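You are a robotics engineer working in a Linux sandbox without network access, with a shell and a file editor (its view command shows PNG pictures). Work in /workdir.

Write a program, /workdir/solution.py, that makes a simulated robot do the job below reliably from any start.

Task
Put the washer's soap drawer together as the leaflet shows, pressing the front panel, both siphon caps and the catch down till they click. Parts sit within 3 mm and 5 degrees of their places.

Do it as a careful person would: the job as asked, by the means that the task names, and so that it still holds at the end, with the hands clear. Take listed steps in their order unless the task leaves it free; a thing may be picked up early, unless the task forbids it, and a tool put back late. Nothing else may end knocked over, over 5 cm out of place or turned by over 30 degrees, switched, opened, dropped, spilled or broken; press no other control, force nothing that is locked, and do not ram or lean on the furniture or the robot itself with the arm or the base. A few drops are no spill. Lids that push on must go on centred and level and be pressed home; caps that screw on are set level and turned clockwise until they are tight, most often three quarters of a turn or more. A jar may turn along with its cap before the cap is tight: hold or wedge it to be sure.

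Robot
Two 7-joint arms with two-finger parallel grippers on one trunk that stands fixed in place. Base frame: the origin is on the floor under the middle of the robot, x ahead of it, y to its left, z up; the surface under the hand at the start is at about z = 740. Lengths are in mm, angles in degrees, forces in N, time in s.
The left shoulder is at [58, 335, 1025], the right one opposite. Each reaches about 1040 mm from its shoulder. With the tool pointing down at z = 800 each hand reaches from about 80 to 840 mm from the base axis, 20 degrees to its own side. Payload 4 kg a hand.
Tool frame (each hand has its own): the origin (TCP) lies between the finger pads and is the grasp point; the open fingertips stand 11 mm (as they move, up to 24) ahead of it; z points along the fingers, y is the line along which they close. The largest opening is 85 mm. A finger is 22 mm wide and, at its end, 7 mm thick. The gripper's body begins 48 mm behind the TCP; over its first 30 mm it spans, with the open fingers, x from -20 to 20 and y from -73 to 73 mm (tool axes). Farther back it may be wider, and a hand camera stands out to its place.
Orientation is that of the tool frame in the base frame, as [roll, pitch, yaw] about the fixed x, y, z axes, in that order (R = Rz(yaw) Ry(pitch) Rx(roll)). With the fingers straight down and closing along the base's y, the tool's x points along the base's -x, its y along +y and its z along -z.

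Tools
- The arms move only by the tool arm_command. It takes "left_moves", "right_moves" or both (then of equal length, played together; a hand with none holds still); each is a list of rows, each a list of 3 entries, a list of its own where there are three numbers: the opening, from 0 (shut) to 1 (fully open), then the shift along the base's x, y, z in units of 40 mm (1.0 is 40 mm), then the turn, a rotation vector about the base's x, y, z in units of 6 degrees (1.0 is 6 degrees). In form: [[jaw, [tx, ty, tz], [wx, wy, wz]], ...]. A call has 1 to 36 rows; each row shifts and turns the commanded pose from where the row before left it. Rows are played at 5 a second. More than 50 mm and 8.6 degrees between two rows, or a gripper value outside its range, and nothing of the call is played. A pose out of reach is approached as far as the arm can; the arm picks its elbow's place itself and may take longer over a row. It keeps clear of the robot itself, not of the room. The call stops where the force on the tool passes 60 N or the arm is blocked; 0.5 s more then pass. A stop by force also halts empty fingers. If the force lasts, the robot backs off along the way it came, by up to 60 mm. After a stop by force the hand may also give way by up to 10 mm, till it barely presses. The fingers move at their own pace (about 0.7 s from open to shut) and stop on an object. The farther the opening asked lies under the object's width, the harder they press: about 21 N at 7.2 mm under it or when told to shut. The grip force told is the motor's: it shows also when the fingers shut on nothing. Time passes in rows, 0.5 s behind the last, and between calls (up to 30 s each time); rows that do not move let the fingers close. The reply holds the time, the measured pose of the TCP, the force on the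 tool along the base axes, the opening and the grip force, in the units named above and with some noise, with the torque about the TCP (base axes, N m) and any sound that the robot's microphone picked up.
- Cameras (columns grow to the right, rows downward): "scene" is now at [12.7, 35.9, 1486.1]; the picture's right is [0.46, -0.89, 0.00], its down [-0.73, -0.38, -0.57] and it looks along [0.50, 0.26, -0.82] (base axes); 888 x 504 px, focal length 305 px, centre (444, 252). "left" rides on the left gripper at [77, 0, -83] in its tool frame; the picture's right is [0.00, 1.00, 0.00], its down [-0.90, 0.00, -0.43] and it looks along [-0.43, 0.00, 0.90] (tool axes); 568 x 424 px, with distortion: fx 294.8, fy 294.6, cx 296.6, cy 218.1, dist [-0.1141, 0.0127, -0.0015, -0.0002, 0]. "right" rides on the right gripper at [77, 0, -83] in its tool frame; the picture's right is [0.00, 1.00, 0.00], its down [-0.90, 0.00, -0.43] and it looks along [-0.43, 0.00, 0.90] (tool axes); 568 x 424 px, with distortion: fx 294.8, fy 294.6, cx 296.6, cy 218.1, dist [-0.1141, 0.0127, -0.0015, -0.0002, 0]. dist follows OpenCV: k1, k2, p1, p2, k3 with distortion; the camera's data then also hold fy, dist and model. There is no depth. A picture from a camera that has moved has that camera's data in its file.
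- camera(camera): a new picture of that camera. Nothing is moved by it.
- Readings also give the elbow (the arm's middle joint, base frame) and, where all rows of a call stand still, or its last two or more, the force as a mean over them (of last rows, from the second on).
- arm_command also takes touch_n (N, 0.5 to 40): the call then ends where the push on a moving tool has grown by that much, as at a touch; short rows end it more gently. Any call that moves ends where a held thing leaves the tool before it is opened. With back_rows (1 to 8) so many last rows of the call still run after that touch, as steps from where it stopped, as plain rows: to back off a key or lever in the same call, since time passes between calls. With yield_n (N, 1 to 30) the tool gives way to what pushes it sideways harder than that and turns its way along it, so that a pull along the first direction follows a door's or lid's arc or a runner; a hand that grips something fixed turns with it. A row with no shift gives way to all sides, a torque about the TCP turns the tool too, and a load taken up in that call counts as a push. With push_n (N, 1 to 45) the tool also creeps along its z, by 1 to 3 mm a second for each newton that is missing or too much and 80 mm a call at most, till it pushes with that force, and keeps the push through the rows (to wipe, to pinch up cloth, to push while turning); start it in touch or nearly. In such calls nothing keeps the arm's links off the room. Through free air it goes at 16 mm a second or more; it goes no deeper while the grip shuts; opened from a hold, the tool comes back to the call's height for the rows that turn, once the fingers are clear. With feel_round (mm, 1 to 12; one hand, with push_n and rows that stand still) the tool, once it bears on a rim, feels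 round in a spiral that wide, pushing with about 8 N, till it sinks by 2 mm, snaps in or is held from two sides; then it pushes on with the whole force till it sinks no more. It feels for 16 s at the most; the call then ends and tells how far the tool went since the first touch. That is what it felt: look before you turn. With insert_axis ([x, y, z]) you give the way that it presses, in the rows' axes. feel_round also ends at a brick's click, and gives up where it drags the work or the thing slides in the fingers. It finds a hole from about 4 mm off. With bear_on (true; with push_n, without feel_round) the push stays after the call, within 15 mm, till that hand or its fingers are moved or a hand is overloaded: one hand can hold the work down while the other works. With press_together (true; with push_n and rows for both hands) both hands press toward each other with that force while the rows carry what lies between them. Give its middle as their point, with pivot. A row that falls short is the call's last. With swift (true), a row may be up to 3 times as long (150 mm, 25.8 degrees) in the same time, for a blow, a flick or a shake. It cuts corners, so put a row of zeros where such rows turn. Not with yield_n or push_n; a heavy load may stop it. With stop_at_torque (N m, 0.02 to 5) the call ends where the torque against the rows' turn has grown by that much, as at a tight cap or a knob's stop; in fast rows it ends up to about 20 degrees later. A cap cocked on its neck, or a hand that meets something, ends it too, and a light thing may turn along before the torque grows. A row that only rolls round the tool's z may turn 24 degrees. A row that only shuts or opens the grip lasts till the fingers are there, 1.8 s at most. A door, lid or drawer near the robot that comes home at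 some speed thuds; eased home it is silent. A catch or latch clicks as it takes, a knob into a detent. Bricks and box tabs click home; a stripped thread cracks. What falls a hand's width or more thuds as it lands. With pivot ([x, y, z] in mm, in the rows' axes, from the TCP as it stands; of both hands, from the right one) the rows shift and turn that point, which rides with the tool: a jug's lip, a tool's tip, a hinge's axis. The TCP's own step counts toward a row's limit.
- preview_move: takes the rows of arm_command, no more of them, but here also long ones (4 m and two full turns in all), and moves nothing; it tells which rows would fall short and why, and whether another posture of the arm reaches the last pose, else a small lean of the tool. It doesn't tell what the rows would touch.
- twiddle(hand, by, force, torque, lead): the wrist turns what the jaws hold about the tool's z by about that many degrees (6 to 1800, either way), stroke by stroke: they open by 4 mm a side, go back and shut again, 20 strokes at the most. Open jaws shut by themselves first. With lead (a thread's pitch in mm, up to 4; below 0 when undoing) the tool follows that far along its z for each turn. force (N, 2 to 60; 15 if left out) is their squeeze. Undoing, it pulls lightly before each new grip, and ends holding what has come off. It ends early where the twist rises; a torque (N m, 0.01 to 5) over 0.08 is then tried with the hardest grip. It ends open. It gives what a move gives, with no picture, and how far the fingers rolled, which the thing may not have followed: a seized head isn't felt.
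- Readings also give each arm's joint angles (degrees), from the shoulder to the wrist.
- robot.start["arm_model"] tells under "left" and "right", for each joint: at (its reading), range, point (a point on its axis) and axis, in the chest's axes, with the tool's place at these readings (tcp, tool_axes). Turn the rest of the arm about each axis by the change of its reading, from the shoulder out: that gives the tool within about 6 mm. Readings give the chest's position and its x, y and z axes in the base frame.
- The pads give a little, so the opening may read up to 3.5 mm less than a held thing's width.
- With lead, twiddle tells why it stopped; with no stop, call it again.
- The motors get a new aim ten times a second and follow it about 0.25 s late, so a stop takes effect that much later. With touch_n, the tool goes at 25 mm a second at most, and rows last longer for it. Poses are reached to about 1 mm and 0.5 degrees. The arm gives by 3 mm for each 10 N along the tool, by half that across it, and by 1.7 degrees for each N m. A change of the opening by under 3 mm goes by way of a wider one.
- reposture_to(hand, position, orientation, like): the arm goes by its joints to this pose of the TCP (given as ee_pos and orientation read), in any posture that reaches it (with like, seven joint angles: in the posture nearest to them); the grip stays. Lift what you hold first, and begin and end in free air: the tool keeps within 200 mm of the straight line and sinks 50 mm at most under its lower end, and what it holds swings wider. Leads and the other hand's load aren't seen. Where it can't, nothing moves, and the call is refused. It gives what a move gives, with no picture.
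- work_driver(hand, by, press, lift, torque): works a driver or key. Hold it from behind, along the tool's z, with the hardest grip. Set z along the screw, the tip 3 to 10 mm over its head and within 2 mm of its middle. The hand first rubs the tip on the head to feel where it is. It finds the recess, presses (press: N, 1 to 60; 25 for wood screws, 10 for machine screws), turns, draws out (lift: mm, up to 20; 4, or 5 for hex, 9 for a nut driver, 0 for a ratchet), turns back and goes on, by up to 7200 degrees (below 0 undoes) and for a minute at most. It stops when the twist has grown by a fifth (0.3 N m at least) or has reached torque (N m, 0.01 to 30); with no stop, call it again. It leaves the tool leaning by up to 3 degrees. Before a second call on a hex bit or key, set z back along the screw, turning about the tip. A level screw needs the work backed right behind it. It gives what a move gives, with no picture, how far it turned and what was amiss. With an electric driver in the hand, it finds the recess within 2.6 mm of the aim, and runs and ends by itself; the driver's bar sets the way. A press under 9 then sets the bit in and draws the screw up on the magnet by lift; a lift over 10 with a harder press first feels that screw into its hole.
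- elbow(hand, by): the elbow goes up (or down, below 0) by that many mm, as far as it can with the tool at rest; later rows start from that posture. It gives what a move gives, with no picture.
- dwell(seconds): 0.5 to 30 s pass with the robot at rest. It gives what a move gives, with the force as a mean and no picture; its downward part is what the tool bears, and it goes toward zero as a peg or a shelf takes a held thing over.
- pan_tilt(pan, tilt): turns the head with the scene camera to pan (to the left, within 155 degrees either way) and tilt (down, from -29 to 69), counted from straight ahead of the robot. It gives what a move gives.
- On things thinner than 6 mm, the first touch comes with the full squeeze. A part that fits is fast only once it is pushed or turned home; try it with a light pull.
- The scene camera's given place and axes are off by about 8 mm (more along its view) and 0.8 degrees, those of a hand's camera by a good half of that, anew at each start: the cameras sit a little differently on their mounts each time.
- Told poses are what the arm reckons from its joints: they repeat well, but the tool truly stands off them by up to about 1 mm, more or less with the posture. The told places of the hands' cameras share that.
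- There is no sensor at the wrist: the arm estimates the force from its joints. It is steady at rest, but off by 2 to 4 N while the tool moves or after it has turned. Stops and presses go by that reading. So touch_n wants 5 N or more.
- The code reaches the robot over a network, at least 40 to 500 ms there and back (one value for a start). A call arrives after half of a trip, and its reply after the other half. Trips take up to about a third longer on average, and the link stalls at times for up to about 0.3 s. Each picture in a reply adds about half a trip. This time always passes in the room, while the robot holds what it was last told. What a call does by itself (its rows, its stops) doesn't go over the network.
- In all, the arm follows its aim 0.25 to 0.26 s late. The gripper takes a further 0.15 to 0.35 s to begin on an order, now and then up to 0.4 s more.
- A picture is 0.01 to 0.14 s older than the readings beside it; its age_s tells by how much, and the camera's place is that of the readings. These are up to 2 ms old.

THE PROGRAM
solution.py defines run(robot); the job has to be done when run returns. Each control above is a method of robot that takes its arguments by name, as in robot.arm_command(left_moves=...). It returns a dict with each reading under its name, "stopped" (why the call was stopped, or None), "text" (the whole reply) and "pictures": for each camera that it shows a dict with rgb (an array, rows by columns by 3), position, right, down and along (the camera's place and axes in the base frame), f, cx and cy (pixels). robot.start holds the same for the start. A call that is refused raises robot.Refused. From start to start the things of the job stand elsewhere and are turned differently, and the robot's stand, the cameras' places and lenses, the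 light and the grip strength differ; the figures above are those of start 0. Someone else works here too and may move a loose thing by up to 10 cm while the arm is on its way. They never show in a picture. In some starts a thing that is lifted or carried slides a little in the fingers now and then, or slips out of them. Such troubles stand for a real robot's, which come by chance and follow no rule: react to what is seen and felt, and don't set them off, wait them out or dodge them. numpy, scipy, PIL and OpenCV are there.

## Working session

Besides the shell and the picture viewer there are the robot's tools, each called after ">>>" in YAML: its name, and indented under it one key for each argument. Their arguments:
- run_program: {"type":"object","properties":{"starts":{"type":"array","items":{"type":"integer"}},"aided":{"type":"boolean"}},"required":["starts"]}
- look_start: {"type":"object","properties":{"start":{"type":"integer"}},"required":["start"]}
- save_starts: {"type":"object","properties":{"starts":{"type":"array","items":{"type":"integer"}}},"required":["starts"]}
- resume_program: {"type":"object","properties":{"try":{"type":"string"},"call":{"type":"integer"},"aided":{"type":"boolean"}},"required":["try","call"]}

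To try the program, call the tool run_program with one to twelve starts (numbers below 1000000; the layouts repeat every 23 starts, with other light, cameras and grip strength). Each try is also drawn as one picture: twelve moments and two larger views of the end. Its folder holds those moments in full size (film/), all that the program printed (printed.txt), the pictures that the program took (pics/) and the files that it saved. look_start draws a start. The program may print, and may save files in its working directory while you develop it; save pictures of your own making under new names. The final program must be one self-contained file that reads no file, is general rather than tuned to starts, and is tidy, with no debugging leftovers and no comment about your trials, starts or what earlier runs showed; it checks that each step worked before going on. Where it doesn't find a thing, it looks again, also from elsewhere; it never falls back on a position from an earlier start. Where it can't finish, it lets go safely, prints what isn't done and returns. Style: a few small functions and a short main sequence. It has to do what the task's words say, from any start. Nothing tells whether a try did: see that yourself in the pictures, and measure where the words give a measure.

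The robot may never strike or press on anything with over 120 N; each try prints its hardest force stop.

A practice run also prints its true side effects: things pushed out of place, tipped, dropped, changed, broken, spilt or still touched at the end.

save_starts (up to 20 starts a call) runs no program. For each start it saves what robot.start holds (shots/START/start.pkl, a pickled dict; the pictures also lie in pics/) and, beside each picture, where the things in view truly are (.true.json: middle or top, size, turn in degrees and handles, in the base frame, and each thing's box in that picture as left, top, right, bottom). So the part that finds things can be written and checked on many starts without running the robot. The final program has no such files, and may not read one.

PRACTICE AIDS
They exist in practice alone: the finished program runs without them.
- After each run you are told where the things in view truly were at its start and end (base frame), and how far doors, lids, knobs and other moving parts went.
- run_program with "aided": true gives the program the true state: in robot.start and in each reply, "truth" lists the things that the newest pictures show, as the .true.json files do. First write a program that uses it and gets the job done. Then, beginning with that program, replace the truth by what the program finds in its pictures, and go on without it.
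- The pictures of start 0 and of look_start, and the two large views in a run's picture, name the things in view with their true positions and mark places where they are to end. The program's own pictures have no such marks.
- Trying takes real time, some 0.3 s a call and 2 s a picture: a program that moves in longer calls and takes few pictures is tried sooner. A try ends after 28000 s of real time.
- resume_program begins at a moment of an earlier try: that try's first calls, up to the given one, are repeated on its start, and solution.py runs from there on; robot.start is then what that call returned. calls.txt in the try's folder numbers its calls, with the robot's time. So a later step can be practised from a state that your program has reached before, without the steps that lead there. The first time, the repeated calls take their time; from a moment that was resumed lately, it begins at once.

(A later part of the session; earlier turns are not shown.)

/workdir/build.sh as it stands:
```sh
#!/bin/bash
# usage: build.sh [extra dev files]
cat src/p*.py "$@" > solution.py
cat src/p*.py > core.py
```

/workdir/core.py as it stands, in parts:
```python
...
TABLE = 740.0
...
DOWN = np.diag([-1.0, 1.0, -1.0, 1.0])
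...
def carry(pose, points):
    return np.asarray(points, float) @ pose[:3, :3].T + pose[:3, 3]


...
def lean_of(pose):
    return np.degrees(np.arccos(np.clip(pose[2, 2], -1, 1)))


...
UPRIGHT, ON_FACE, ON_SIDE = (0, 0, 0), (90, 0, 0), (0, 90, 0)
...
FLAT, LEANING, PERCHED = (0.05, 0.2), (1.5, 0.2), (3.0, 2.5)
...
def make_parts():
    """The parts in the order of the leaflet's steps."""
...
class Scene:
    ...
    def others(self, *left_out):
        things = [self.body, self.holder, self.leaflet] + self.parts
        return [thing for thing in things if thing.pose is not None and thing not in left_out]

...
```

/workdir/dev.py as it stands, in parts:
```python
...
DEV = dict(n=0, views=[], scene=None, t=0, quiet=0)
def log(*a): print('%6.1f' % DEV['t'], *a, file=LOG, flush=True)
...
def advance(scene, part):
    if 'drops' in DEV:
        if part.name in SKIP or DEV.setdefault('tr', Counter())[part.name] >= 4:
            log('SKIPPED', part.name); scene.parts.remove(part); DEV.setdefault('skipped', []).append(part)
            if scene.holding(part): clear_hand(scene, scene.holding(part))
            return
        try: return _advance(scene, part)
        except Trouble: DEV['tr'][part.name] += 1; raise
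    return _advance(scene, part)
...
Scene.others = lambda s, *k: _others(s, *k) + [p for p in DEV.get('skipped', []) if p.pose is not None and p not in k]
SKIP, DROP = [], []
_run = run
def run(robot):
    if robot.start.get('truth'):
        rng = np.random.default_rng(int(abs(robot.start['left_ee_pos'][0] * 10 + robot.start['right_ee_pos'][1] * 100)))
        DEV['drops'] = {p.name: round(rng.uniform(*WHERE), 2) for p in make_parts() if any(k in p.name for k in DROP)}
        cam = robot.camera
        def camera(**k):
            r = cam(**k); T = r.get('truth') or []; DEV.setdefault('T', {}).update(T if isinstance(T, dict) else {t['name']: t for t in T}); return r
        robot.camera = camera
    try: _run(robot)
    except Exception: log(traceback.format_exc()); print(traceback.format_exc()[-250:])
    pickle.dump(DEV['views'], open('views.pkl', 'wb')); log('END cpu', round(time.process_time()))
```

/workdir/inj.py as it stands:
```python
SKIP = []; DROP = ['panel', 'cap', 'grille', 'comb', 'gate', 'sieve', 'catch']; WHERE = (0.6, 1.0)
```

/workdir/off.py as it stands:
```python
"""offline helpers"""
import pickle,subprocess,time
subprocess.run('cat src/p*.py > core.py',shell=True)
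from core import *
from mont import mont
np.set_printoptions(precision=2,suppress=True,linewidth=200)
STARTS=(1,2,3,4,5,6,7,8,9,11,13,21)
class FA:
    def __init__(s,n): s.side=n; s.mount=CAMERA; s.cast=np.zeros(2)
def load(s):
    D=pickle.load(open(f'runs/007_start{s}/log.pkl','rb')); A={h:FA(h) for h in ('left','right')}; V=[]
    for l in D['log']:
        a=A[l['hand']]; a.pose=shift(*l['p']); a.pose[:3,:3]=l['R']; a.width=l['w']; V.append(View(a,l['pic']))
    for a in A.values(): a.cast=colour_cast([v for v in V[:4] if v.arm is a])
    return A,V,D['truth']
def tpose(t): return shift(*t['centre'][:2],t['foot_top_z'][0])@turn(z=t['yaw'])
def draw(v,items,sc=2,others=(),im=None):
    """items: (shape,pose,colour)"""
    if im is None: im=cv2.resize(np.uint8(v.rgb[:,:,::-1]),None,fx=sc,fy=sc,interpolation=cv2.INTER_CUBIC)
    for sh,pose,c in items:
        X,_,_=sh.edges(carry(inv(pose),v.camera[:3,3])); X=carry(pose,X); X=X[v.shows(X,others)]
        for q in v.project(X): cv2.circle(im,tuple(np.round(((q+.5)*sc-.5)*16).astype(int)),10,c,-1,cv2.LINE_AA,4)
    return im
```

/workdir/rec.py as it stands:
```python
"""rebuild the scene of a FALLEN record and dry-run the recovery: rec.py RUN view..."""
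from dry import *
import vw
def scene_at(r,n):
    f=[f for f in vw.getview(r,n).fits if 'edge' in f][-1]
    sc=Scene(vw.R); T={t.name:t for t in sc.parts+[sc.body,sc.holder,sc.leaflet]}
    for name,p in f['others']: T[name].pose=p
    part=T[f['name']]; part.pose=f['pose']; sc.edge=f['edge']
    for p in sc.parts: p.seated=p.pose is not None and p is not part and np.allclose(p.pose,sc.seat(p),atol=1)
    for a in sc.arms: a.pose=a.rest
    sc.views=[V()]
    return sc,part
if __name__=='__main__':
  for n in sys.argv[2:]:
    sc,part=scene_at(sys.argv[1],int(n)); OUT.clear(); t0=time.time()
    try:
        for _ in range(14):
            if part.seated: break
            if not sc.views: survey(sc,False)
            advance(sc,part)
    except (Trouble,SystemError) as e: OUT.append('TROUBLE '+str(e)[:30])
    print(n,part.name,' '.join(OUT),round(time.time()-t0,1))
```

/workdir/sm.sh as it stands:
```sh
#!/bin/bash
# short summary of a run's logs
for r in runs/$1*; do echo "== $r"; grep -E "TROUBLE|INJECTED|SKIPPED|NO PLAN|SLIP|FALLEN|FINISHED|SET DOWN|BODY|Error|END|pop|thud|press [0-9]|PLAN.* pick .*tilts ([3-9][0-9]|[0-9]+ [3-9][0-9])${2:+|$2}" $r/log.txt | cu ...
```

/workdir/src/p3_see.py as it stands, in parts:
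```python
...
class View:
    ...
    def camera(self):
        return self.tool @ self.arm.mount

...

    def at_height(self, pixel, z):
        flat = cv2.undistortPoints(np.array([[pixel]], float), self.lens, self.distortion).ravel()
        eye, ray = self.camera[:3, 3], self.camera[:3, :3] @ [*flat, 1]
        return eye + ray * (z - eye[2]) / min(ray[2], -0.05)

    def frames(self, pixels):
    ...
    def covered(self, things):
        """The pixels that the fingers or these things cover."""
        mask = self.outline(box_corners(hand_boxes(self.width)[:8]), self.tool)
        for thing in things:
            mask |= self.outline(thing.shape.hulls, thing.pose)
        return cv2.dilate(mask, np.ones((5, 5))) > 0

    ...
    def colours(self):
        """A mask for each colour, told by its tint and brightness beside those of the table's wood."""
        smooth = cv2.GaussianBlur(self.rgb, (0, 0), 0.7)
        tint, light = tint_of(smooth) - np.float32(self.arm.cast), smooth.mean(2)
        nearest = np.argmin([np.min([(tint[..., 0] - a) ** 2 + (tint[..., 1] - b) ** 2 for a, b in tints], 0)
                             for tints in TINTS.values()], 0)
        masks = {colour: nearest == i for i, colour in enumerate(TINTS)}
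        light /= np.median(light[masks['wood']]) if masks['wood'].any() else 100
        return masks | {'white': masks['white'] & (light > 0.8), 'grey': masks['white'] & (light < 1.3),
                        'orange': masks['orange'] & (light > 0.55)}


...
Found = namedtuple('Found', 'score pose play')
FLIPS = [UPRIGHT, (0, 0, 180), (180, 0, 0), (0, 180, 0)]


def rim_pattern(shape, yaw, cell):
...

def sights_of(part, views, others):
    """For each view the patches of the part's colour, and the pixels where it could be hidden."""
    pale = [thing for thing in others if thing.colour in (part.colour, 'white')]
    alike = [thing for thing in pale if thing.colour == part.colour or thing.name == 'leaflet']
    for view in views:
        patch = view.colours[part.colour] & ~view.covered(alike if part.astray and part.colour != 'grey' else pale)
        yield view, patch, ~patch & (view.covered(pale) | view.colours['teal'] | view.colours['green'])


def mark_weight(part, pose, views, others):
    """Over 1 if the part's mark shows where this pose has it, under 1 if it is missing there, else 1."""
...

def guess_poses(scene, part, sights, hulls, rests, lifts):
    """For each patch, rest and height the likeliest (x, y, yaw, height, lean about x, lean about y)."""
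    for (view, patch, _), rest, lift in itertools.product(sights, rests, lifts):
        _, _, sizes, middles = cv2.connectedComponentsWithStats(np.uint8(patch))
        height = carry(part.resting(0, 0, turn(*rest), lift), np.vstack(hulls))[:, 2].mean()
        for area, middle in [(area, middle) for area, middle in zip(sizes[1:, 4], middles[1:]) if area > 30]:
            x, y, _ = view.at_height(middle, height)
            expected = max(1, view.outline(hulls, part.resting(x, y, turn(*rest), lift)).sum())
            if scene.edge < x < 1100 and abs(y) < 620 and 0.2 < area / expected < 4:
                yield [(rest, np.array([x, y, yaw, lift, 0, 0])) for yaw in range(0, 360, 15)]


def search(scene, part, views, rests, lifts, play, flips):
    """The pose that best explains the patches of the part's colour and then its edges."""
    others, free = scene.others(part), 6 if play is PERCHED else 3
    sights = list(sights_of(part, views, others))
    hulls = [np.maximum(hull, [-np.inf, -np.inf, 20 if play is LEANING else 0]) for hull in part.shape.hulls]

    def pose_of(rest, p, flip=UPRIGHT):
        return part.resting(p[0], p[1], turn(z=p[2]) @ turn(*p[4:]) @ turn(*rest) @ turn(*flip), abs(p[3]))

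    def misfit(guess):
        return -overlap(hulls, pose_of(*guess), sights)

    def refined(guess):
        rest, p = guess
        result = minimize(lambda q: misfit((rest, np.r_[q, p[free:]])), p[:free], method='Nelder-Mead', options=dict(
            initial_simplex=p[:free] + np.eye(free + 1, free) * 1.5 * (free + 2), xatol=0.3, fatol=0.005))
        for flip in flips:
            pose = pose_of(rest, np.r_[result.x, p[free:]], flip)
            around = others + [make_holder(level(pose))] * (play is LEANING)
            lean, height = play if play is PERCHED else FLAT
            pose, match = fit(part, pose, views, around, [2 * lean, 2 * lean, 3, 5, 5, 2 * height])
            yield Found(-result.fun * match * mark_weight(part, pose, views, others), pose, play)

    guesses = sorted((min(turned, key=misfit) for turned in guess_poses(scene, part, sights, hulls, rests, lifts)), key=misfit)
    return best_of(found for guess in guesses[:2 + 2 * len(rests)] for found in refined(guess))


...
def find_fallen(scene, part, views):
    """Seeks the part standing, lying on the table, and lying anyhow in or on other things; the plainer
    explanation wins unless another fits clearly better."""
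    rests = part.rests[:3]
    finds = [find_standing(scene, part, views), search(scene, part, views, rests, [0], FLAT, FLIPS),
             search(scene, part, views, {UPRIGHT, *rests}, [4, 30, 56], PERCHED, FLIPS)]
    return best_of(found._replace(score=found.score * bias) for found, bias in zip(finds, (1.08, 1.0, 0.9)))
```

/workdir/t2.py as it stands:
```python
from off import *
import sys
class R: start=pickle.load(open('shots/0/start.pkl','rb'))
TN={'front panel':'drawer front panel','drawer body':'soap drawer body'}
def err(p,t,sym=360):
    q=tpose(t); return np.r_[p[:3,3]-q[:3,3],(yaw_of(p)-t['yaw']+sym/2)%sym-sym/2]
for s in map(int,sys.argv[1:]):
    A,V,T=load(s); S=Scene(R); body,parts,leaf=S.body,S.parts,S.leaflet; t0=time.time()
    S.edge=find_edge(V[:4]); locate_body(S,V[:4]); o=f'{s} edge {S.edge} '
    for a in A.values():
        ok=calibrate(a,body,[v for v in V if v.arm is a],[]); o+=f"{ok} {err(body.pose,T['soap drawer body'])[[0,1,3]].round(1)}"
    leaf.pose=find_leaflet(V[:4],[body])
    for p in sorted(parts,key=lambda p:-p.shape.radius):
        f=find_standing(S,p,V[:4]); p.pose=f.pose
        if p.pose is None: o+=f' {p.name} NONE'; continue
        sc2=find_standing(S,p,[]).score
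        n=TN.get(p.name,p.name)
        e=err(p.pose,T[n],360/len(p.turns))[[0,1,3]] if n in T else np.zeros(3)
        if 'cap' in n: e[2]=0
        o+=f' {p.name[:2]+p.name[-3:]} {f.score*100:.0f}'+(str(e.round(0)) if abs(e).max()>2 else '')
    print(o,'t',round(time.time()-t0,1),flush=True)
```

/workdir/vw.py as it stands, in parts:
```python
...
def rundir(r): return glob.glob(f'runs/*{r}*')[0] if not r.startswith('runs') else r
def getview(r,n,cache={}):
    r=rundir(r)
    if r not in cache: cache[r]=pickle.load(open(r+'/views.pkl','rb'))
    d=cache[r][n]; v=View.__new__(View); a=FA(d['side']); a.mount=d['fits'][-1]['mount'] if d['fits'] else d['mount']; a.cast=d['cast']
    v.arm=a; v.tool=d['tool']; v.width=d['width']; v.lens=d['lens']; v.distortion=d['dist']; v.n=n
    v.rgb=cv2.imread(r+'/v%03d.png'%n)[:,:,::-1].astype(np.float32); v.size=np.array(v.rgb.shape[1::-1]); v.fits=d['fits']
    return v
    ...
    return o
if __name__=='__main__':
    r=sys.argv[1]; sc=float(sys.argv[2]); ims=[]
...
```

View /workdir/v/a.png

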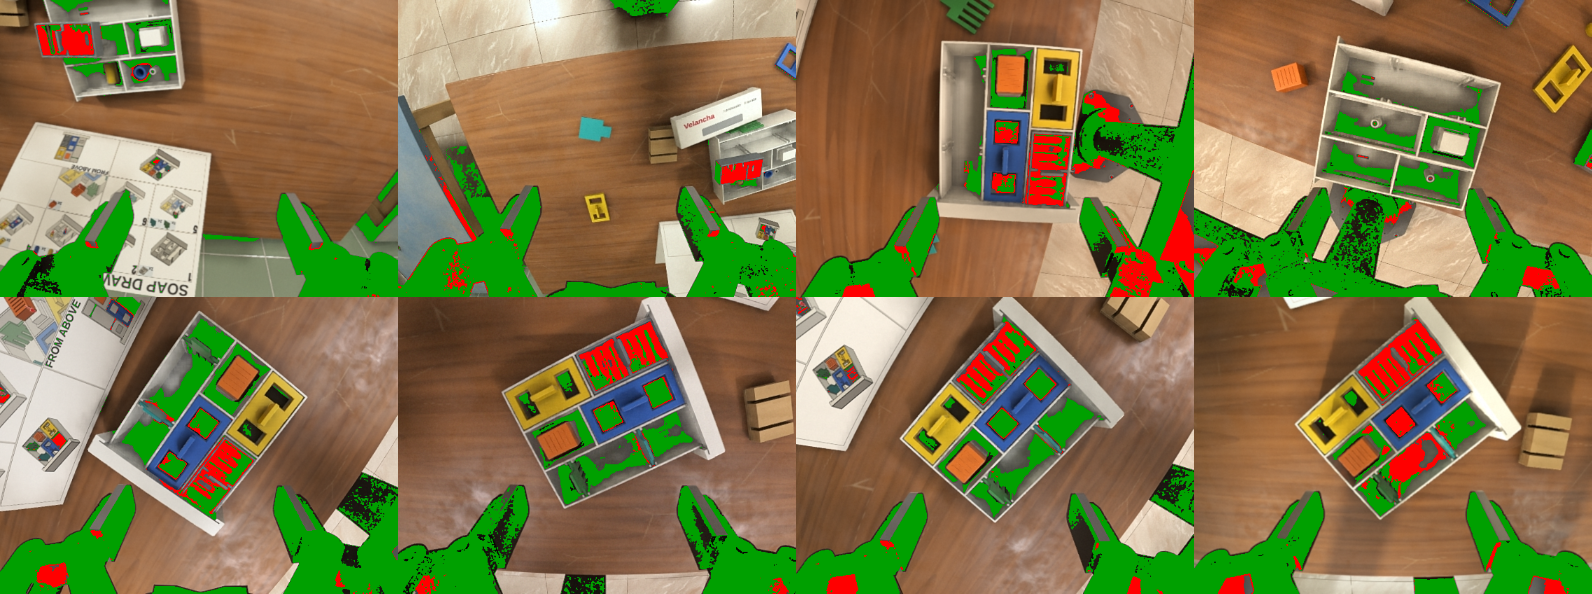

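```bash
cd /workdir && python3 - <<'E'
def sub(f,a,b):
    s=open(f).read(); assert s.count(a)==1,(f,a,s.count(a)); open(f,'w').write(s.replace(a,b))
f='src/p3_see.py'
sub(f,'''    def at_height(self, pixel, z):
        flat = cv2.undistortPoints(np.array([[pixel]], float), self.lens, self.distortion).ravel()
        eye, ray = self.camera[:3, 3], self.camera[:3, :3] @ [*flat, 1]
        return eye + ray * (z - eye[2]) / min(ray[2], -0.05)
''','''    def at_height(self, pixels, z):
        """Where the rays through these pixels come down to that height."""
        flat = cv2.undistortPoints(np.array(pixels, float).reshape(-1, 1, 2), self.lens, self.distortion)[:, 0]
        eye, rays = self.camera[:3, 3], np.c_[flat, np.ones(len(flat))] @ self.camera[:3, :3].T
        return eye + rays * (z - eye[2]) / np.minimum(rays[:, 2:], -0.05)

    def over_table(self, edge):
        """The pixels that have the table behind them."""
        x, y, _ = self.at_height(np.indices(self.size).T, TABLE).T
        return ((x > edge) & (x < 1100) & (abs(y) < 590)).reshape(self.size[::-1])
''')
sub(f,'''        return masks | {'white': masks['white'] & (light > 0.8), 'grey': masks['white'] & (light < 1.3),
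                        'orange': masks['orange'] & (light > 0.55)}
''','''        pale, patch = masks['white'], np.ones((9, 9))
        return masks | {'white': pale & (light > 0.8), 'grey': pale & (light < 1.3), 'orange': masks['orange'] & (light > 0.55),
                        'bright': cv2.morphologyEx(np.uint8(pale & (light > 1.3)), cv2.MORPH_OPEN, patch) > 0,
                        'slate': cv2.blur(np.float32(pale & (light < 0.9) & (tint.sum(2) < -0.02)), patch.shape) > 0.4}
''')
sub(f,'''def sights_of(part, views, others):
    """For each view the patches of the part's colour, and the pixels where it could be hidden."""
    pale = [thing for thing in others if thing.colour in (part.colour, 'white')]
    alike = [thing for thing in pale if thing.colour == part.colour or thing.name == 'leaflet']
    for view in views:
        patch = view.colours[part.colour] & ~view.covered(alike if part.astray and part.colour != 'grey' else pale)
        yield view, patch, ~patch & (view.covered(pale) | view.colours['teal'] | view.colours['green'])
''','''def sights_of(scene, part, views):
    """For each view the patches of the part's colour, and the pixels where it could be hidden. A part that
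    is astray is also sought on the body, by a colour that stands out there."""
    pale = [thing for thing in scene.others(part) if thing.colour in (part.colour, 'white')]
    alike = [thing for thing in pale if thing.colour != 'white' or thing is scene.leaflet]
    for view in views:
        patch = view.colours[part.colour] & ~view.covered(pale)
        if part.astray:
            patch |= view.colours[ON_WHITE.get(part.colour, part.colour)] & ~view.covered(alike)
        hidden = ~patch & (view.covered(pale) | view.colours['teal'] | view.colours['green'])
        yield view, patch & view.over_table(scene.edge), hidden
''')
sub(f,'''FLIPS = [UPRIGHT, (0, 0, 180), (180, 0, 0), (0, 180, 0)]
''','''FLIPS = [UPRIGHT, (0, 0, 180), (180, 0, 0), (0, 180, 0)]
ON_WHITE = {'white': 'bright', 'grey': 'slate'}
''')
sub(f,'''def guess_poses(scene, part, sights''','''def guess_poses(part, sights''')
sub(f,'''guess_poses(scene, part, sights, hulls, rests, lifts)), key''','''guess_poses(part, sights, hulls, rests, lifts)), key''')
sub(f,'''            x, y, _ = view.at_height(middle, height)
''','''            x, y, _ = view.at_height(middle, height)[0]
''')
sub(f,'''            if scene.edge < x < 1100 and abs(y) < 620 and 0.2 < area / expected < 4:''','''            if 0.2 < area / expected < 4:''')
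sub(f,"sights = list(sights_of(part, views, others))","sights = list(sights_of(scene, part, views))")
E
cat > refind.py <<'E'
"""re-run find_fallen on recorded view groups: refind.py RUN pattern [max]"""
from vw import *
import re
def groups(r,pat):
    for l in open(rundir(r)+'/log.txt'):
        m=re.search(r'FALLEN (.*?) (None|\[.*?\]) (\d\.\d\d) . v(\d+)-(\d+).*?(array\((.*)\)\))?$',l)
        if m and re.search(pat,m[1]): yield m[1],m[2],m[3],int(m[4]),int(m[5]),m[7]
def rebuild(r,name,a):
    f=[f for f in getview(r,a).fits if 'edge' in f and f['name']==name][0]
    sc=Scene(R); T={t.name:t for t in sc.parts+[sc.body,sc.holder,sc.leaflet]}
    for n,p in f['others']: T[n].pose=p
    sc.edge=f['edge']; T[name].astray=True
    return sc,T[name]
if __name__=='__main__':
  r=sys.argv[1]; sel=[int(k) for k in sys.argv[3:]]
  for name,old,score,a,b,true in groups(r,sys.argv[2]):
    if sel and a not in sel: continue
    sc,p=rebuild(r,name,a); t0=time.time(); f=find_fallen(sc,p,[getview(r,n) for n in range(a,b+1)])
    print(name[-6:],a,b,'was',score,'now',None if f.pose is None else np.r_[carry(f.pose,p.shape.middle),lean_of(f.pose)].round(),'%.2f'%f.score,'FLP'[[FLAT,LEANING,PERCHED].index(f.play)],true and true.replace(' ',''),'%.0fs'%(time.time()-t0),flush=True)
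E
python3 refind.py 024_start2 "panel|sieve" 13 17 20 26 43 99 416 420 423 429 437; python3 refind.py 024_start11 "panel|sieve"; python3 refind.py 023_start22 panel 13 17;  python3 refind.py 023_start11 panel 13 17
```

```text
 panel 13 16 was 0.07 now [543. 162. 912.  76.] 0.44 P [642.,108.,805.,86.] 11s
 panel 17 19 was 0.46 now [630. 269. 762.  85.] 0.43 P [642.,108.,805.,86.] 7s
 panel 20 22 was 0.33 now [626.  48. 773.   0.] 0.39 F [642.,108.,805.,86.] 9s
 panel 26 33 was 0.21 now [643. 108. 804.  86.] 0.77 P [642.,108.,805.,86.] 26s
 panel 43 50 was 0.27 now [643. 108. 803.  86.] 0.73 P [642.,108.,805.,86.] 25s
 panel 99 101 was 0.06 now [642. 108. 804.  85.] 0.73 P [642.,108.,805.,86.] 12s
 sieve 416 419 was 0.18 now [644.  20. 815.   3.] 0.55 P [643.,19.,818.,0.] 16s
 sieve 420 422 was 0.41 now [644.  18. 817.   1.] 0.62 P [643.,19.,818.,0.] 11s
 sieve 423 425 was 0.48 now [ 694. -227.  837.   60.] 0.33 P [643.,19.,818.,0.] 4s
 sieve 429 436 was 0.29 now [645.  19. 816.   2.] 0.62 P [643.,19.,818.,0.] 21s
 sieve 437 439 was 0.37 now [643.  21. 805. 174.] 0.58 P [643.,19.,818.,0.] 10s
 panel 13 16 was 0.83 now [529. 159. 753.  90.] 0.70 F [529.,159.,753.,90.] 11s
 panel 17 19 was 0.74 now [529. 159. 753.  90.] 0.71 F [529.,159.,753.,90.] 12s
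 sieve 238 241 was 0.85 now [ 568. -288.  762.    0.] 0.86 F [568.,-287.,762.,0.] 8s
 sieve 242 244 was 0.70 now [ 569. -288.  761.    0.] 0.67 F [568.,-287.,762.,0.] 12s
 sieve 246 253 was 0.75 now [ 493. -226.  762.    0.] 0.77 F [494.,-226.,762.,0.] 21s
 sieve 254 256 was 0.61 now [ 494. -227.  761.    0.] 0.64 F [494.,-226.,762.,0.] 15s
 panel 13 16 was 0.73 now [670. 163. 765.  70.] 0.69 P [670.,163.,763.,69.] 18s
 panel 17 19 was 0.75 now [670. 163. 763.  69.] 0.72 P [670.,163.,763.,69.] 12s
 panel 13 16 was 0.90 now [667. 142. 752.  90.] 0.95 F [667.,141.,753.,90.] 18s
 panel 17 19 was 0.88 now [667. 142. 752.  90.] 1.04 F [667.,141.,753.,90.] 13s
```

```bash
cd /workdir; python3 rec.py 024_start2 112 164 197; python3 vw.py 024_start2 1.0 3 120,40,470,330 112 113 114 164 165 166
```

```text
112 yellow siphon cap TROUBLE no hand can bring the yellow s 12.2
164 yellow siphon cap dboL0/3 ycaL6/20>90 ycaL34/20>0 ycaL0/20 22.8
197 blue siphon cap TROUBLE no hand can bring the blue sip 8.8
```

View /workdir/v/a.png

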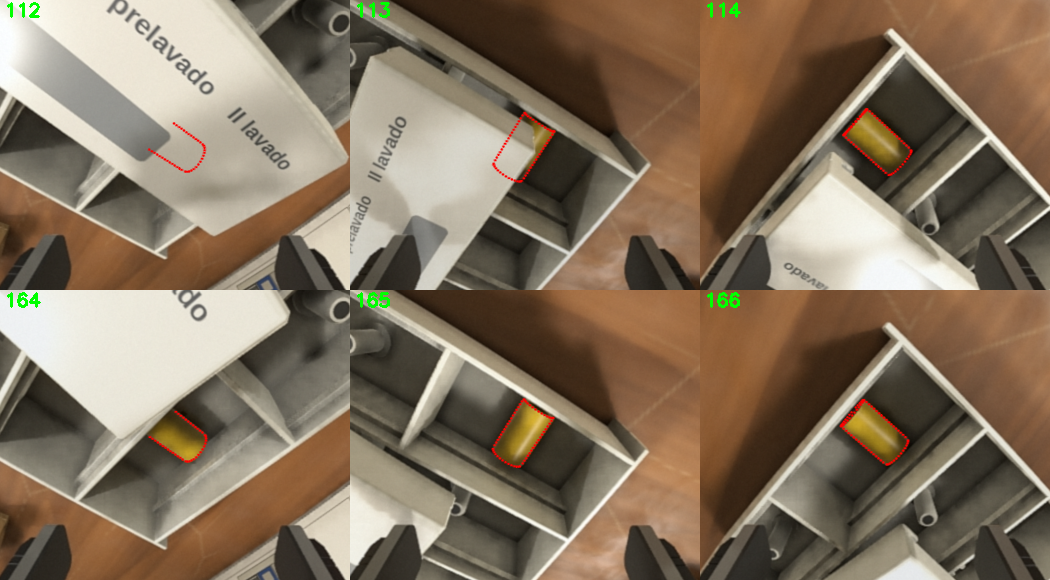

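```bash
cd /workdir && python3 - <<'E'
def sub(f,a,b):
    s=open(f).read(); assert s.count(a)==1,(f,a,s.count(a)); open(f,'w').write(s.replace(a,b))
sub('src/p3_see.py',"""            yield Found(-result.fun * match * mark_weight(part, pose, views, others), pose, play)""","""            likely = mark_weight(part, pose, views, others) * (0.85 if lean_of(pose) > 135 else 1)
            yield Found(-result.fun * match * likely, pose, play)""")
E
python3 refind.py 024_start2 sieve 437; python3 refind.py 024_start11 catch; python3 t2.py 1 2 3 4 5 6 7 8 9 11 13 21 2>&1 | cut -d']' -f3- | sed 's/\[[^]]*\]/*/g' | awk '{s=""; for(i=2;i<=18;i+=2) s=s" "$i; print s}'; python3 dry.py | grep -c -v -E "TROUBLE|!reach"; ./build.sh dev.py
```

```text
 sieve 437 439 was 0.37 now [643.  21. 820.   1.] 0.57 P [643.,19.,818.,0.] 14s
 catch 268 271 was 0.81 now [509. -89. 810. 130.] 0.88 P [508.,-89.,811.,135.] 6s
 catch 272 274 was 0.88 now [508. -89. 811. 135.] 0.86 P [508.,-89.,811.,135.] 6s
 91 96 63 72 86 59 85 90 90
 93 94 80 82* 84 73 88 91 89
 90* 93 79 70 92 67 88 95 91
 93 83 70 74 89 71 90 79 89
 88 90 89 76 92 60 88 64 96
 94 84 77 75 88 62 85 68 97
 93 91 66 66 85 69 86 81 97
 80* 59* 63 52 46* 39* 86* 62* 91*
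 65 87 86 85 90 64 74 82 87
 90 86 81 75 92 77 86 90 86
 94 84 65 73 91 69 79 83 85
 72 83 91 82 91 78 73 74 88
23
```

>>> run_program:
  starts: [92,93,96,97,98,101]

```text
start 92: the program ran to its end; ended at 551 s after 253 calls; force stops 0; side effects: none; picture: runs/028_start92/film.png
truly, at the start (base frame, mm): soap drawer body middle [590.0, 91.0, 771.0], turned -82.0 degrees; blue grille middle [579.0, 496.0, 753.0], turned 147.0 degrees; yellow grille middle [602.0, -108.0, 753.0], turned 173.0 degrees; tablet sieve middle [459.0, -129.0, 762.0], turned 157.0 degrees; liquid gate middle [688.0, -98.0, 781.0], turned -59.0 degrees; powder comb middle [722.0, -77.0, 781.0], turned -59.0 degrees; blue siphon cap middle [639.0, 253.0, 758.0], turned -55.0 degrees; yellow siphon cap middle [782.0, 29.0, 758.0], turned -157.0 degrees; release catch middle [502.0, 239.0, 751.0], turned -86.0 degrees; drawer front panel middle [644.0, 319.0, 773.0], turned -174.0 degrees; small pine holder middle [705.0, -88.0, 753.0], turned 31.0 degrees
truly, at the end (base frame, mm): soap drawer body middle [594.0, 90.0, 771.0], turned -82.0 degrees; blue grille middle [557.0, 84.0, 801.0], turned 98.0 degrees; yellow grille middle [651.0, 43.0, 801.0], turned 98.0 degrees; tablet sieve middle [554.0, 29.0, 796.0], turned 98.0 degrees; liquid gate middle [557.0, 140.0, 779.0], turned -82.0 degrees; powder comb middle [651.0, 154.0, 779.0], turned -82.0 degrees; release catch middle [655.0, 99.0, 797.0], turned -82.0 degrees; drawer front panel middle [490.0, 75.0, 774.0], turned -82.0 degrees

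start 93: the program ran to its end; ended at 589 s after 295 calls; force stops 0; side effects: none; picture: runs/028_start93/film.png
truly, at the start (base frame, mm): soap drawer body middle [697.0, 112.0, 771.0], turned 170.0 degrees; blue grille middle [526.0, 209.0, 753.0], turned 161.0 degrees; yellow grille middle [521.0, -55.0, 753.0], turned -30.0 degrees; tablet sieve middle [523.0, -166.0, 762.0], turned 107.0 degrees; liquid gate middle [672.0, -154.0, 781.0], turned -100.0 degrees; powder comb middle [712.0, -160.0, 781.0], turned -100.0 degrees; blue siphon cap middle [769.0, 295.0, 758.0], turned -82.0 degrees; yellow siphon cap middle [817.0, -41.0, 758.0], turned -80.0 degrees; release catch middle [633.0, 265.0, 751.0], turned 103.0 degrees; drawer front panel middle [653.0, 405.0, 773.0], turned -39.0 degrees; small pine holder middle [692.0, -157.0, 753.0], turned -10.0 degrees
truly, at the end (base frame, mm): soap drawer body middle [699.0, 90.0, 771.0], turned 170.0 degrees; blue grille middle [706.0, 127.0, 801.0], turned -10.0 degrees; yellow grille middle [637.0, 51.0, 801.0], turned -10.0 degrees; tablet sieve middle [653.0, 148.0, 796.0], turned 170.0 degrees; liquid gate middle [759.0, 111.0, 779.0], turned 170.0 degrees; powder comb middle [742.0, 17.0, 779.0], turned -10.0 degrees; release catch middle [688.0, 29.0, 797.0], turned -10.0 degrees; drawer front panel middle [717.0, 194.0, 774.0], turned 170.0 degrees
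Looking again: the release catch is not where it was

start 96: the program ran to its end; ended at 519 s after 289 calls; force stops 0; side effects: none; picture: runs/028_start96/film.png
truly, at the start (base frame, mm): soap drawer body middle [605.0, 168.0, 771.0], turned 180.0 degrees; blue grille middle [465.0, 111.0, 753.0], turned -4.0 degrees; yellow grille middle [713.0, -226.0, 753.0], turned 68.0 degrees; tablet sieve middle [550.0, -182.0, 762.0], turned -98.0 degrees; liquid gate middle [578.0, -75.0, 781.0], turned -115.0 degrees; powder comb middle [615.0, -92.0, 781.0], turned -115.0 degrees; blue siphon cap middle [654.0, 312.0, 758.0], turned -104.0 degrees; yellow siphon cap middle [755.0, -14.0, 758.0], turned -168.0 degrees; release catch middle [471.0, 237.0, 751.0], turned -125.0 degrees; drawer front panel middle [657.0, 409.0, 773.0], turned 3.0 degrees; small pine holder middle [596.0, -83.0, 753.0], turned -25.0 degrees
truly, at the end (base frame, mm): soap drawer body middle [606.0, 165.0, 771.0], turned 180.0 degrees; blue grille middle [606.0, 202.0, 801.0], turned 0.0 degrees; yellow grille middle [551.0, 115.0, 801.0], turned 180.0 degrees; tablet sieve middle [551.0, 213.0, 796.0], turned 0.0 degrees; liquid gate middle [661.0, 194.0, 779.0], turned 179.0 degrees; powder comb middle [661.0, 99.0, 779.0], turned 180.0 degrees; release catch middle [606.0, 103.0, 797.0], turned 180.0 degrees; drawer front panel middle [606.0, 270.0, 774.0], turned 180.0 degrees
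Looking again: the yellow siphon cap is not where it was

start 97: the program ran to its end; ended at 461 s after 268 calls; force stops 0; side effects: none; picture: runs/028_start97/film.png
truly, at the start (base frame, mm): soap drawer body middle [679.0, 108.0, 771.0], turned -91.0 degrees; blue grille middle [831.0, 289.0, 753.0], turned -177.0 degrees; yellow grille middle [503.0, 84.0, 753.0], turned 8.0 degrees; tablet sieve middle [631.0, -312.0, 762.0], turned 143.0 degrees; liquid gate middle [756.0, -173.0, 781.0], turned -105.0 degrees; powder comb middle [795.0, -184.0, 781.0], turned -105.0 degrees; blue siphon cap middle [723.0, 256.0, 758.0], turned -81.0 degrees; yellow siphon cap middle [826.0, 78.0, 758.0], turned -6.0 degrees; release catch middle [604.0, 304.0, 751.0], turned 81.0 degrees; drawer front panel middle [592.0, 381.0, 773.0], turned 10.0 degrees; small pine holder middle [775.0, -178.0, 753.0], turned -15.0 degrees
truly, at the end (base frame, mm): soap drawer body middle [684.0, 105.0, 771.0], turned -91.0 degrees; blue grille middle [646.0, 106.0, 801.0], turned 89.0 degrees; yellow grille middle [733.0, 50.0, 801.0], turned 89.0 degrees; tablet sieve middle [635.0, 51.0, 796.0], turned -91.0 degrees; liquid gate middle [656.0, 161.0, 779.0], turned -91.0 degrees; powder comb middle [751.0, 159.0, 779.0], turned -91.0 degrees; blue siphon cap middle [646.0, 106.0, 766.0], turned 127.0 degrees; yellow siphon cap middle [733.0, 49.0, 766.0], turned -103.0 degrees; release catch middle [746.0, 104.0, 797.0], turned 89.0 degrees; drawer front panel middle [579.0, 108.0, 774.0], turned -91.0 degrees
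Looking again: the release catch is not where it was

start 98: the program ran to its end; ended at 560 s after 271 calls; force stops 0; side effects: none; picture: runs/028_start98/film.png
truly, at the start (base frame, mm): soap drawer body middle [639.0, -5.0, 771.0], turned 177.0 degrees; blue grille middle [658.0, 174.0, 753.0], turned -79.0 degrees; yellow grille middle [966.0, -155.0, 753.0], turned 133.0 degrees; tablet sieve middle [650.0, -280.0, 762.0], turned 138.0 degrees; liquid gate middle [672.0, -164.0, 781.0], turned -103.0 degrees; powder comb middle [711.0, -173.0, 781.0], turned -103.0 degrees; blue siphon cap middle [705.0, 260.0, 758.0], turned -86.0 degrees; yellow siphon cap middle [769.0, -29.0, 758.0], turned -76.0 degrees; release catch middle [527.0, 222.0, 751.0], turned -66.0 degrees; drawer front panel middle [635.0, 351.0, 773.0], turned -6.0 degrees; small pine holder middle [692.0, -169.0, 753.0], turned -13.0 degrees
truly, at the end (base frame, mm): soap drawer body middle [642.0, -9.0, 771.0], turned 177.0 degrees; blue grille middle [644.0, 29.0, 801.0], turned 177.0 degrees; yellow grille middle [584.0, -56.0, 801.0], turned 177.0 degrees; tablet sieve middle [589.0, 43.0, 796.0], turned 177.0 degrees; liquid gate middle [698.0, 18.0, 779.0], turned 177.0 degrees; powder comb middle [694.0, -77.0, 779.0], turned -3.0 degrees; yellow siphon cap middle [584.0, -56.0, 767.0], turned -77.0 degrees; release catch middle [639.0, -71.0, 797.0], turned 177.0 degrees; drawer front panel middle [647.0, 96.0, 774.0], turned 177.0 degrees
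Looking again: the blue grille is not where it was

start 101: the program ran to its end; ended at 438 s after 257 calls; force stops 0; side effects: none; picture: runs/028_start101/film.png
truly, at the start (base frame, mm): soap drawer body middle [678.0, -45.0, 771.0], turned -88.0 degrees; blue grille middle [516.0, 16.0, 753.0], turned -7.0 degrees; yellow grille middle [524.0, -282.0, 753.0], turned -126.0 degrees; tablet sieve middle [651.0, -271.0, 762.0], turned 46.0 degrees; liquid gate middle [813.0, -338.0, 781.0], turned -67.0 degrees; powder comb middle [850.0, -323.0, 781.0], turned -67.0 degrees; blue siphon cap middle [744.0, 103.0, 758.0], turned -102.0 degrees; yellow siphon cap middle [702.0, -171.0, 758.0], turned 180.0 degrees; release catch middle [628.0, 153.0, 751.0], turned 52.0 degrees; drawer front panel middle [747.0, 256.0, 773.0], turned 62.0 degrees
truly, at the end (base frame, mm): soap drawer body middle [683.0, -47.0, 771.0], turned -88.0 degrees; blue grille middle [645.0, -48.0, 801.0], turned 92.0 degrees; yellow grille middle [735.0, -100.0, 801.0], turned -88.0 degrees; tablet sieve middle [637.0, -103.0, 796.0], turned 92.0 degrees; liquid gate middle [651.0, 7.0, 779.0], turned -88.0 degrees; powder comb middle [747.0, 11.0, 779.0], turned -88.0 degrees; blue siphon cap middle [646.0, -48.0, 767.0], turned -163.0 degrees; yellow siphon cap middle [735.0, -100.0, 766.0], turned -147.0 degrees; release catch middle [745.0, -45.0, 797.0], turned 92.0 degrees; drawer front panel middle [578.0, -50.0, 774.0], turned -88.0 degrees
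```

```bash
cd /workdir; ./sm.sh 028 | grep -v -E "press 18.*True True|thud" | sed 's/array//; s/  */ /g' | cut -c1-110
```

```text
== runs/028_start101
 437.9 END cpu 32
== runs/028_start92
 550.9 END cpu 31
== runs/028_start93
 95.1 BODY SLID [697.3 92.1 739.9 169.5 0.1] cpu 1
 169.7 > left | heard: pop F [-0.9 -0.7 -0.6]
 409.0 PLAN liquid gate pick right w4 cost 44 tilts 32 32 seat cpu 0
 495.3 TROUBLE in pick_up the release catch is not where it was
 588.8 END cpu 43
== runs/028_start96
 105.2 > left | heard: pop F [0.5 1. 0.7]
 133.7 TROUBLE in pick_up the yellow siphon cap is not where it was
 519.2 END cpu 46
== runs/028_start97
 261.5 PLAN powder comb pick right w26 cost 46 tilts 40 40 seat cpu 1
 379.1 TROUBLE in pick_up the release catch is not where it was
 461.3 END cpu 38
== runs/028_start98
 233.7 PLAN yellow grille pick right w6 cost 62 tilts 56 56 seat cpu 2
 291.3 TROUBLE in pick_up the blue grille is not where it was
 560.2 END cpu 43
```

```bash
cd /workdir && ls runs/028_start96 | grep -v "^v[0-9]"; grep -A12 "heard: pop" runs/028_start96/log.txt | grep -v " fit " | cut -c1-110 | head -5; grep -B4 "heard: pop" runs/028_start96/log.txt | cut -c1-110;  grep -A9 "heard: pop" runs/028_start93/log.txt | grep -E "pop|snap|press" | cut -c1-110; tail -3 runs/028_start96/calls.txt | cut -c1-200
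```

```text
calls.txt
film
film.png
log.txt
pics
printed.txt
solution.py
views.pkl
 105.2    > left  | heard: pop F [0.5 1.  0.7]
 120.2    > left stopped in row 10 (left hand): TOUCH | heard: snap F [ 0.7  0.3 -0.2]
 120.2   press 18 h 1.1 [ 0.7  0.3 -0.2] True True
 122.0   pressed front panel True
 122.0 PLAN yellow siphon cap pick left w21 cost 19 tilts 16 16 seat cpu 0
  92.7    fit front panel v [16] [ 0.5  0.  -0.1 -0.  -0.  -0. ] 0.89
  92.7    fit drawer body v [16] [-0.   0.1 -0.   0.1  0.1 -0.8] 0.83
 103.7    > left stopped in row 36 (left hand): TOUCH | heard: snap F [0.3 2.2 1.8]
 103.7   down 1.5 F [0.3 2.2 1.8] w 20.7
 105.2    > left  | heard: pop F [0.5 1.  0.7]
 169.7    > left  | heard: pop F [-0.9 -0.7 -0.6]
 185.5    > left stopped in row 12 (left hand): TOUCH | heard: snap F [-0.4  0.5  0.1]
 185.5   press 18 h 0.0 [-0.4  0.5  0.1] True True
 187.4   pressed front panel True
287 515.0 s arm_command
288 518.3 s arm_command
289 519.2 s arm_command
```

```bash
cd /workdir && python3 - <<'E'
def sub(f,a,b):
    s=open(f).read(); assert s.count(a)==1,(f,a,s.count(a)); open(f,'w').write(s.replace(a,b))
sub('dev.py',"""        if part.name in SKIP or DEV.setdefault('tr', Counter())[part.name] >= 4:""","""        if DEV.setdefault('tr', Counter())[part.name] >= 5: log('GAVE UP', part.name); raise scene.robot.Refused('gave up')
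        if part.name in SKIP:""")
sub('dev.py',"""for p in make_parts() if any(k in p.name for k in DROP)}""","""for p in rng.permutation([p for p in make_parts() if any(k in p.name for k in DROP)])[:COUNT]}""")
sub('dev.py',"SKIP, DROP = [], []","SKIP, DROP, COUNT = [], [], 3")
E
echo "SKIP = []; DROP = ['panel', 'cap', 'grille', 'comb', 'gate', 'sieve', 'catch']; WHERE = (0.15, 1.0); COUNT = 3" > inj.py; ./build.sh dev.py inj.py
cat > inj.sh <<'E'
#!/bin/bash
# one line per event of an injection run
for r in runs/$1*; do echo "== $r"; grep -E "TROUBLE|INJECTED|GAVE|NO PLAN|FALLEN|FINISHED|SET DOWN|BODY|Error|END" $r/log.txt | grep -v -E "cpu [0-9]+ .*" -e XXXX >/dev/null
python3 - $r <<'P'
import re,sys
out=[]
for l in open(sys.argv[1]+'/log.txt'):
    l=re.sub(r'\s+',' ',l.replace('array','').replace('siphon ','')).strip(); t=l.split(' ')[0].split('.')[0]
    if 'INJECTED' in l: out.append('\n'+t+' DROP '+l.split('INJECTED ')[1])
    elif 'FALLEN' in l:
        m=re.search(r'FALLEN (.*?) (None|\[.*?\]) (\d\.\d\d) (.) v(\d+)-(\d+)(.*)',l)
        if int(m[6])-int(m[5])==2:
            p=[float(x) for x in re.findall(r'-?\d+',m[2])]; q=[float(x) for x in re.findall(r'-?\d+(?=\.)',m[7])][-4:]
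            ok=len(p)==4==len(q) and max(abs(a-b) for a,b in zip(p[:3],q))<4 and abs(p[3]-q[3])<10
            out.append('<%s v%s %s%s z%d/%d%s>'%(m[1].split()[-1],m[5],m[4],m[3],q[2] if q else 0,q[3] if q else 0,'' if ok else ' WRONG%s'%m[2].replace('. ',' ')))
    elif 'TROUBLE' in l: out.append('!'+t+' '+re.sub('the |out of the fingers','',l.split(' ',4)[4])+';')
    elif m:=re.search('GAVE UP|NO PLAN|FINISHED|SET DOWN|BODY SLID|.*Error.*|END',l): out.append(m[0])
print(' '.join(out).strip())
P
done
E
chmod +x inj.sh
```

```text
(no output)
```

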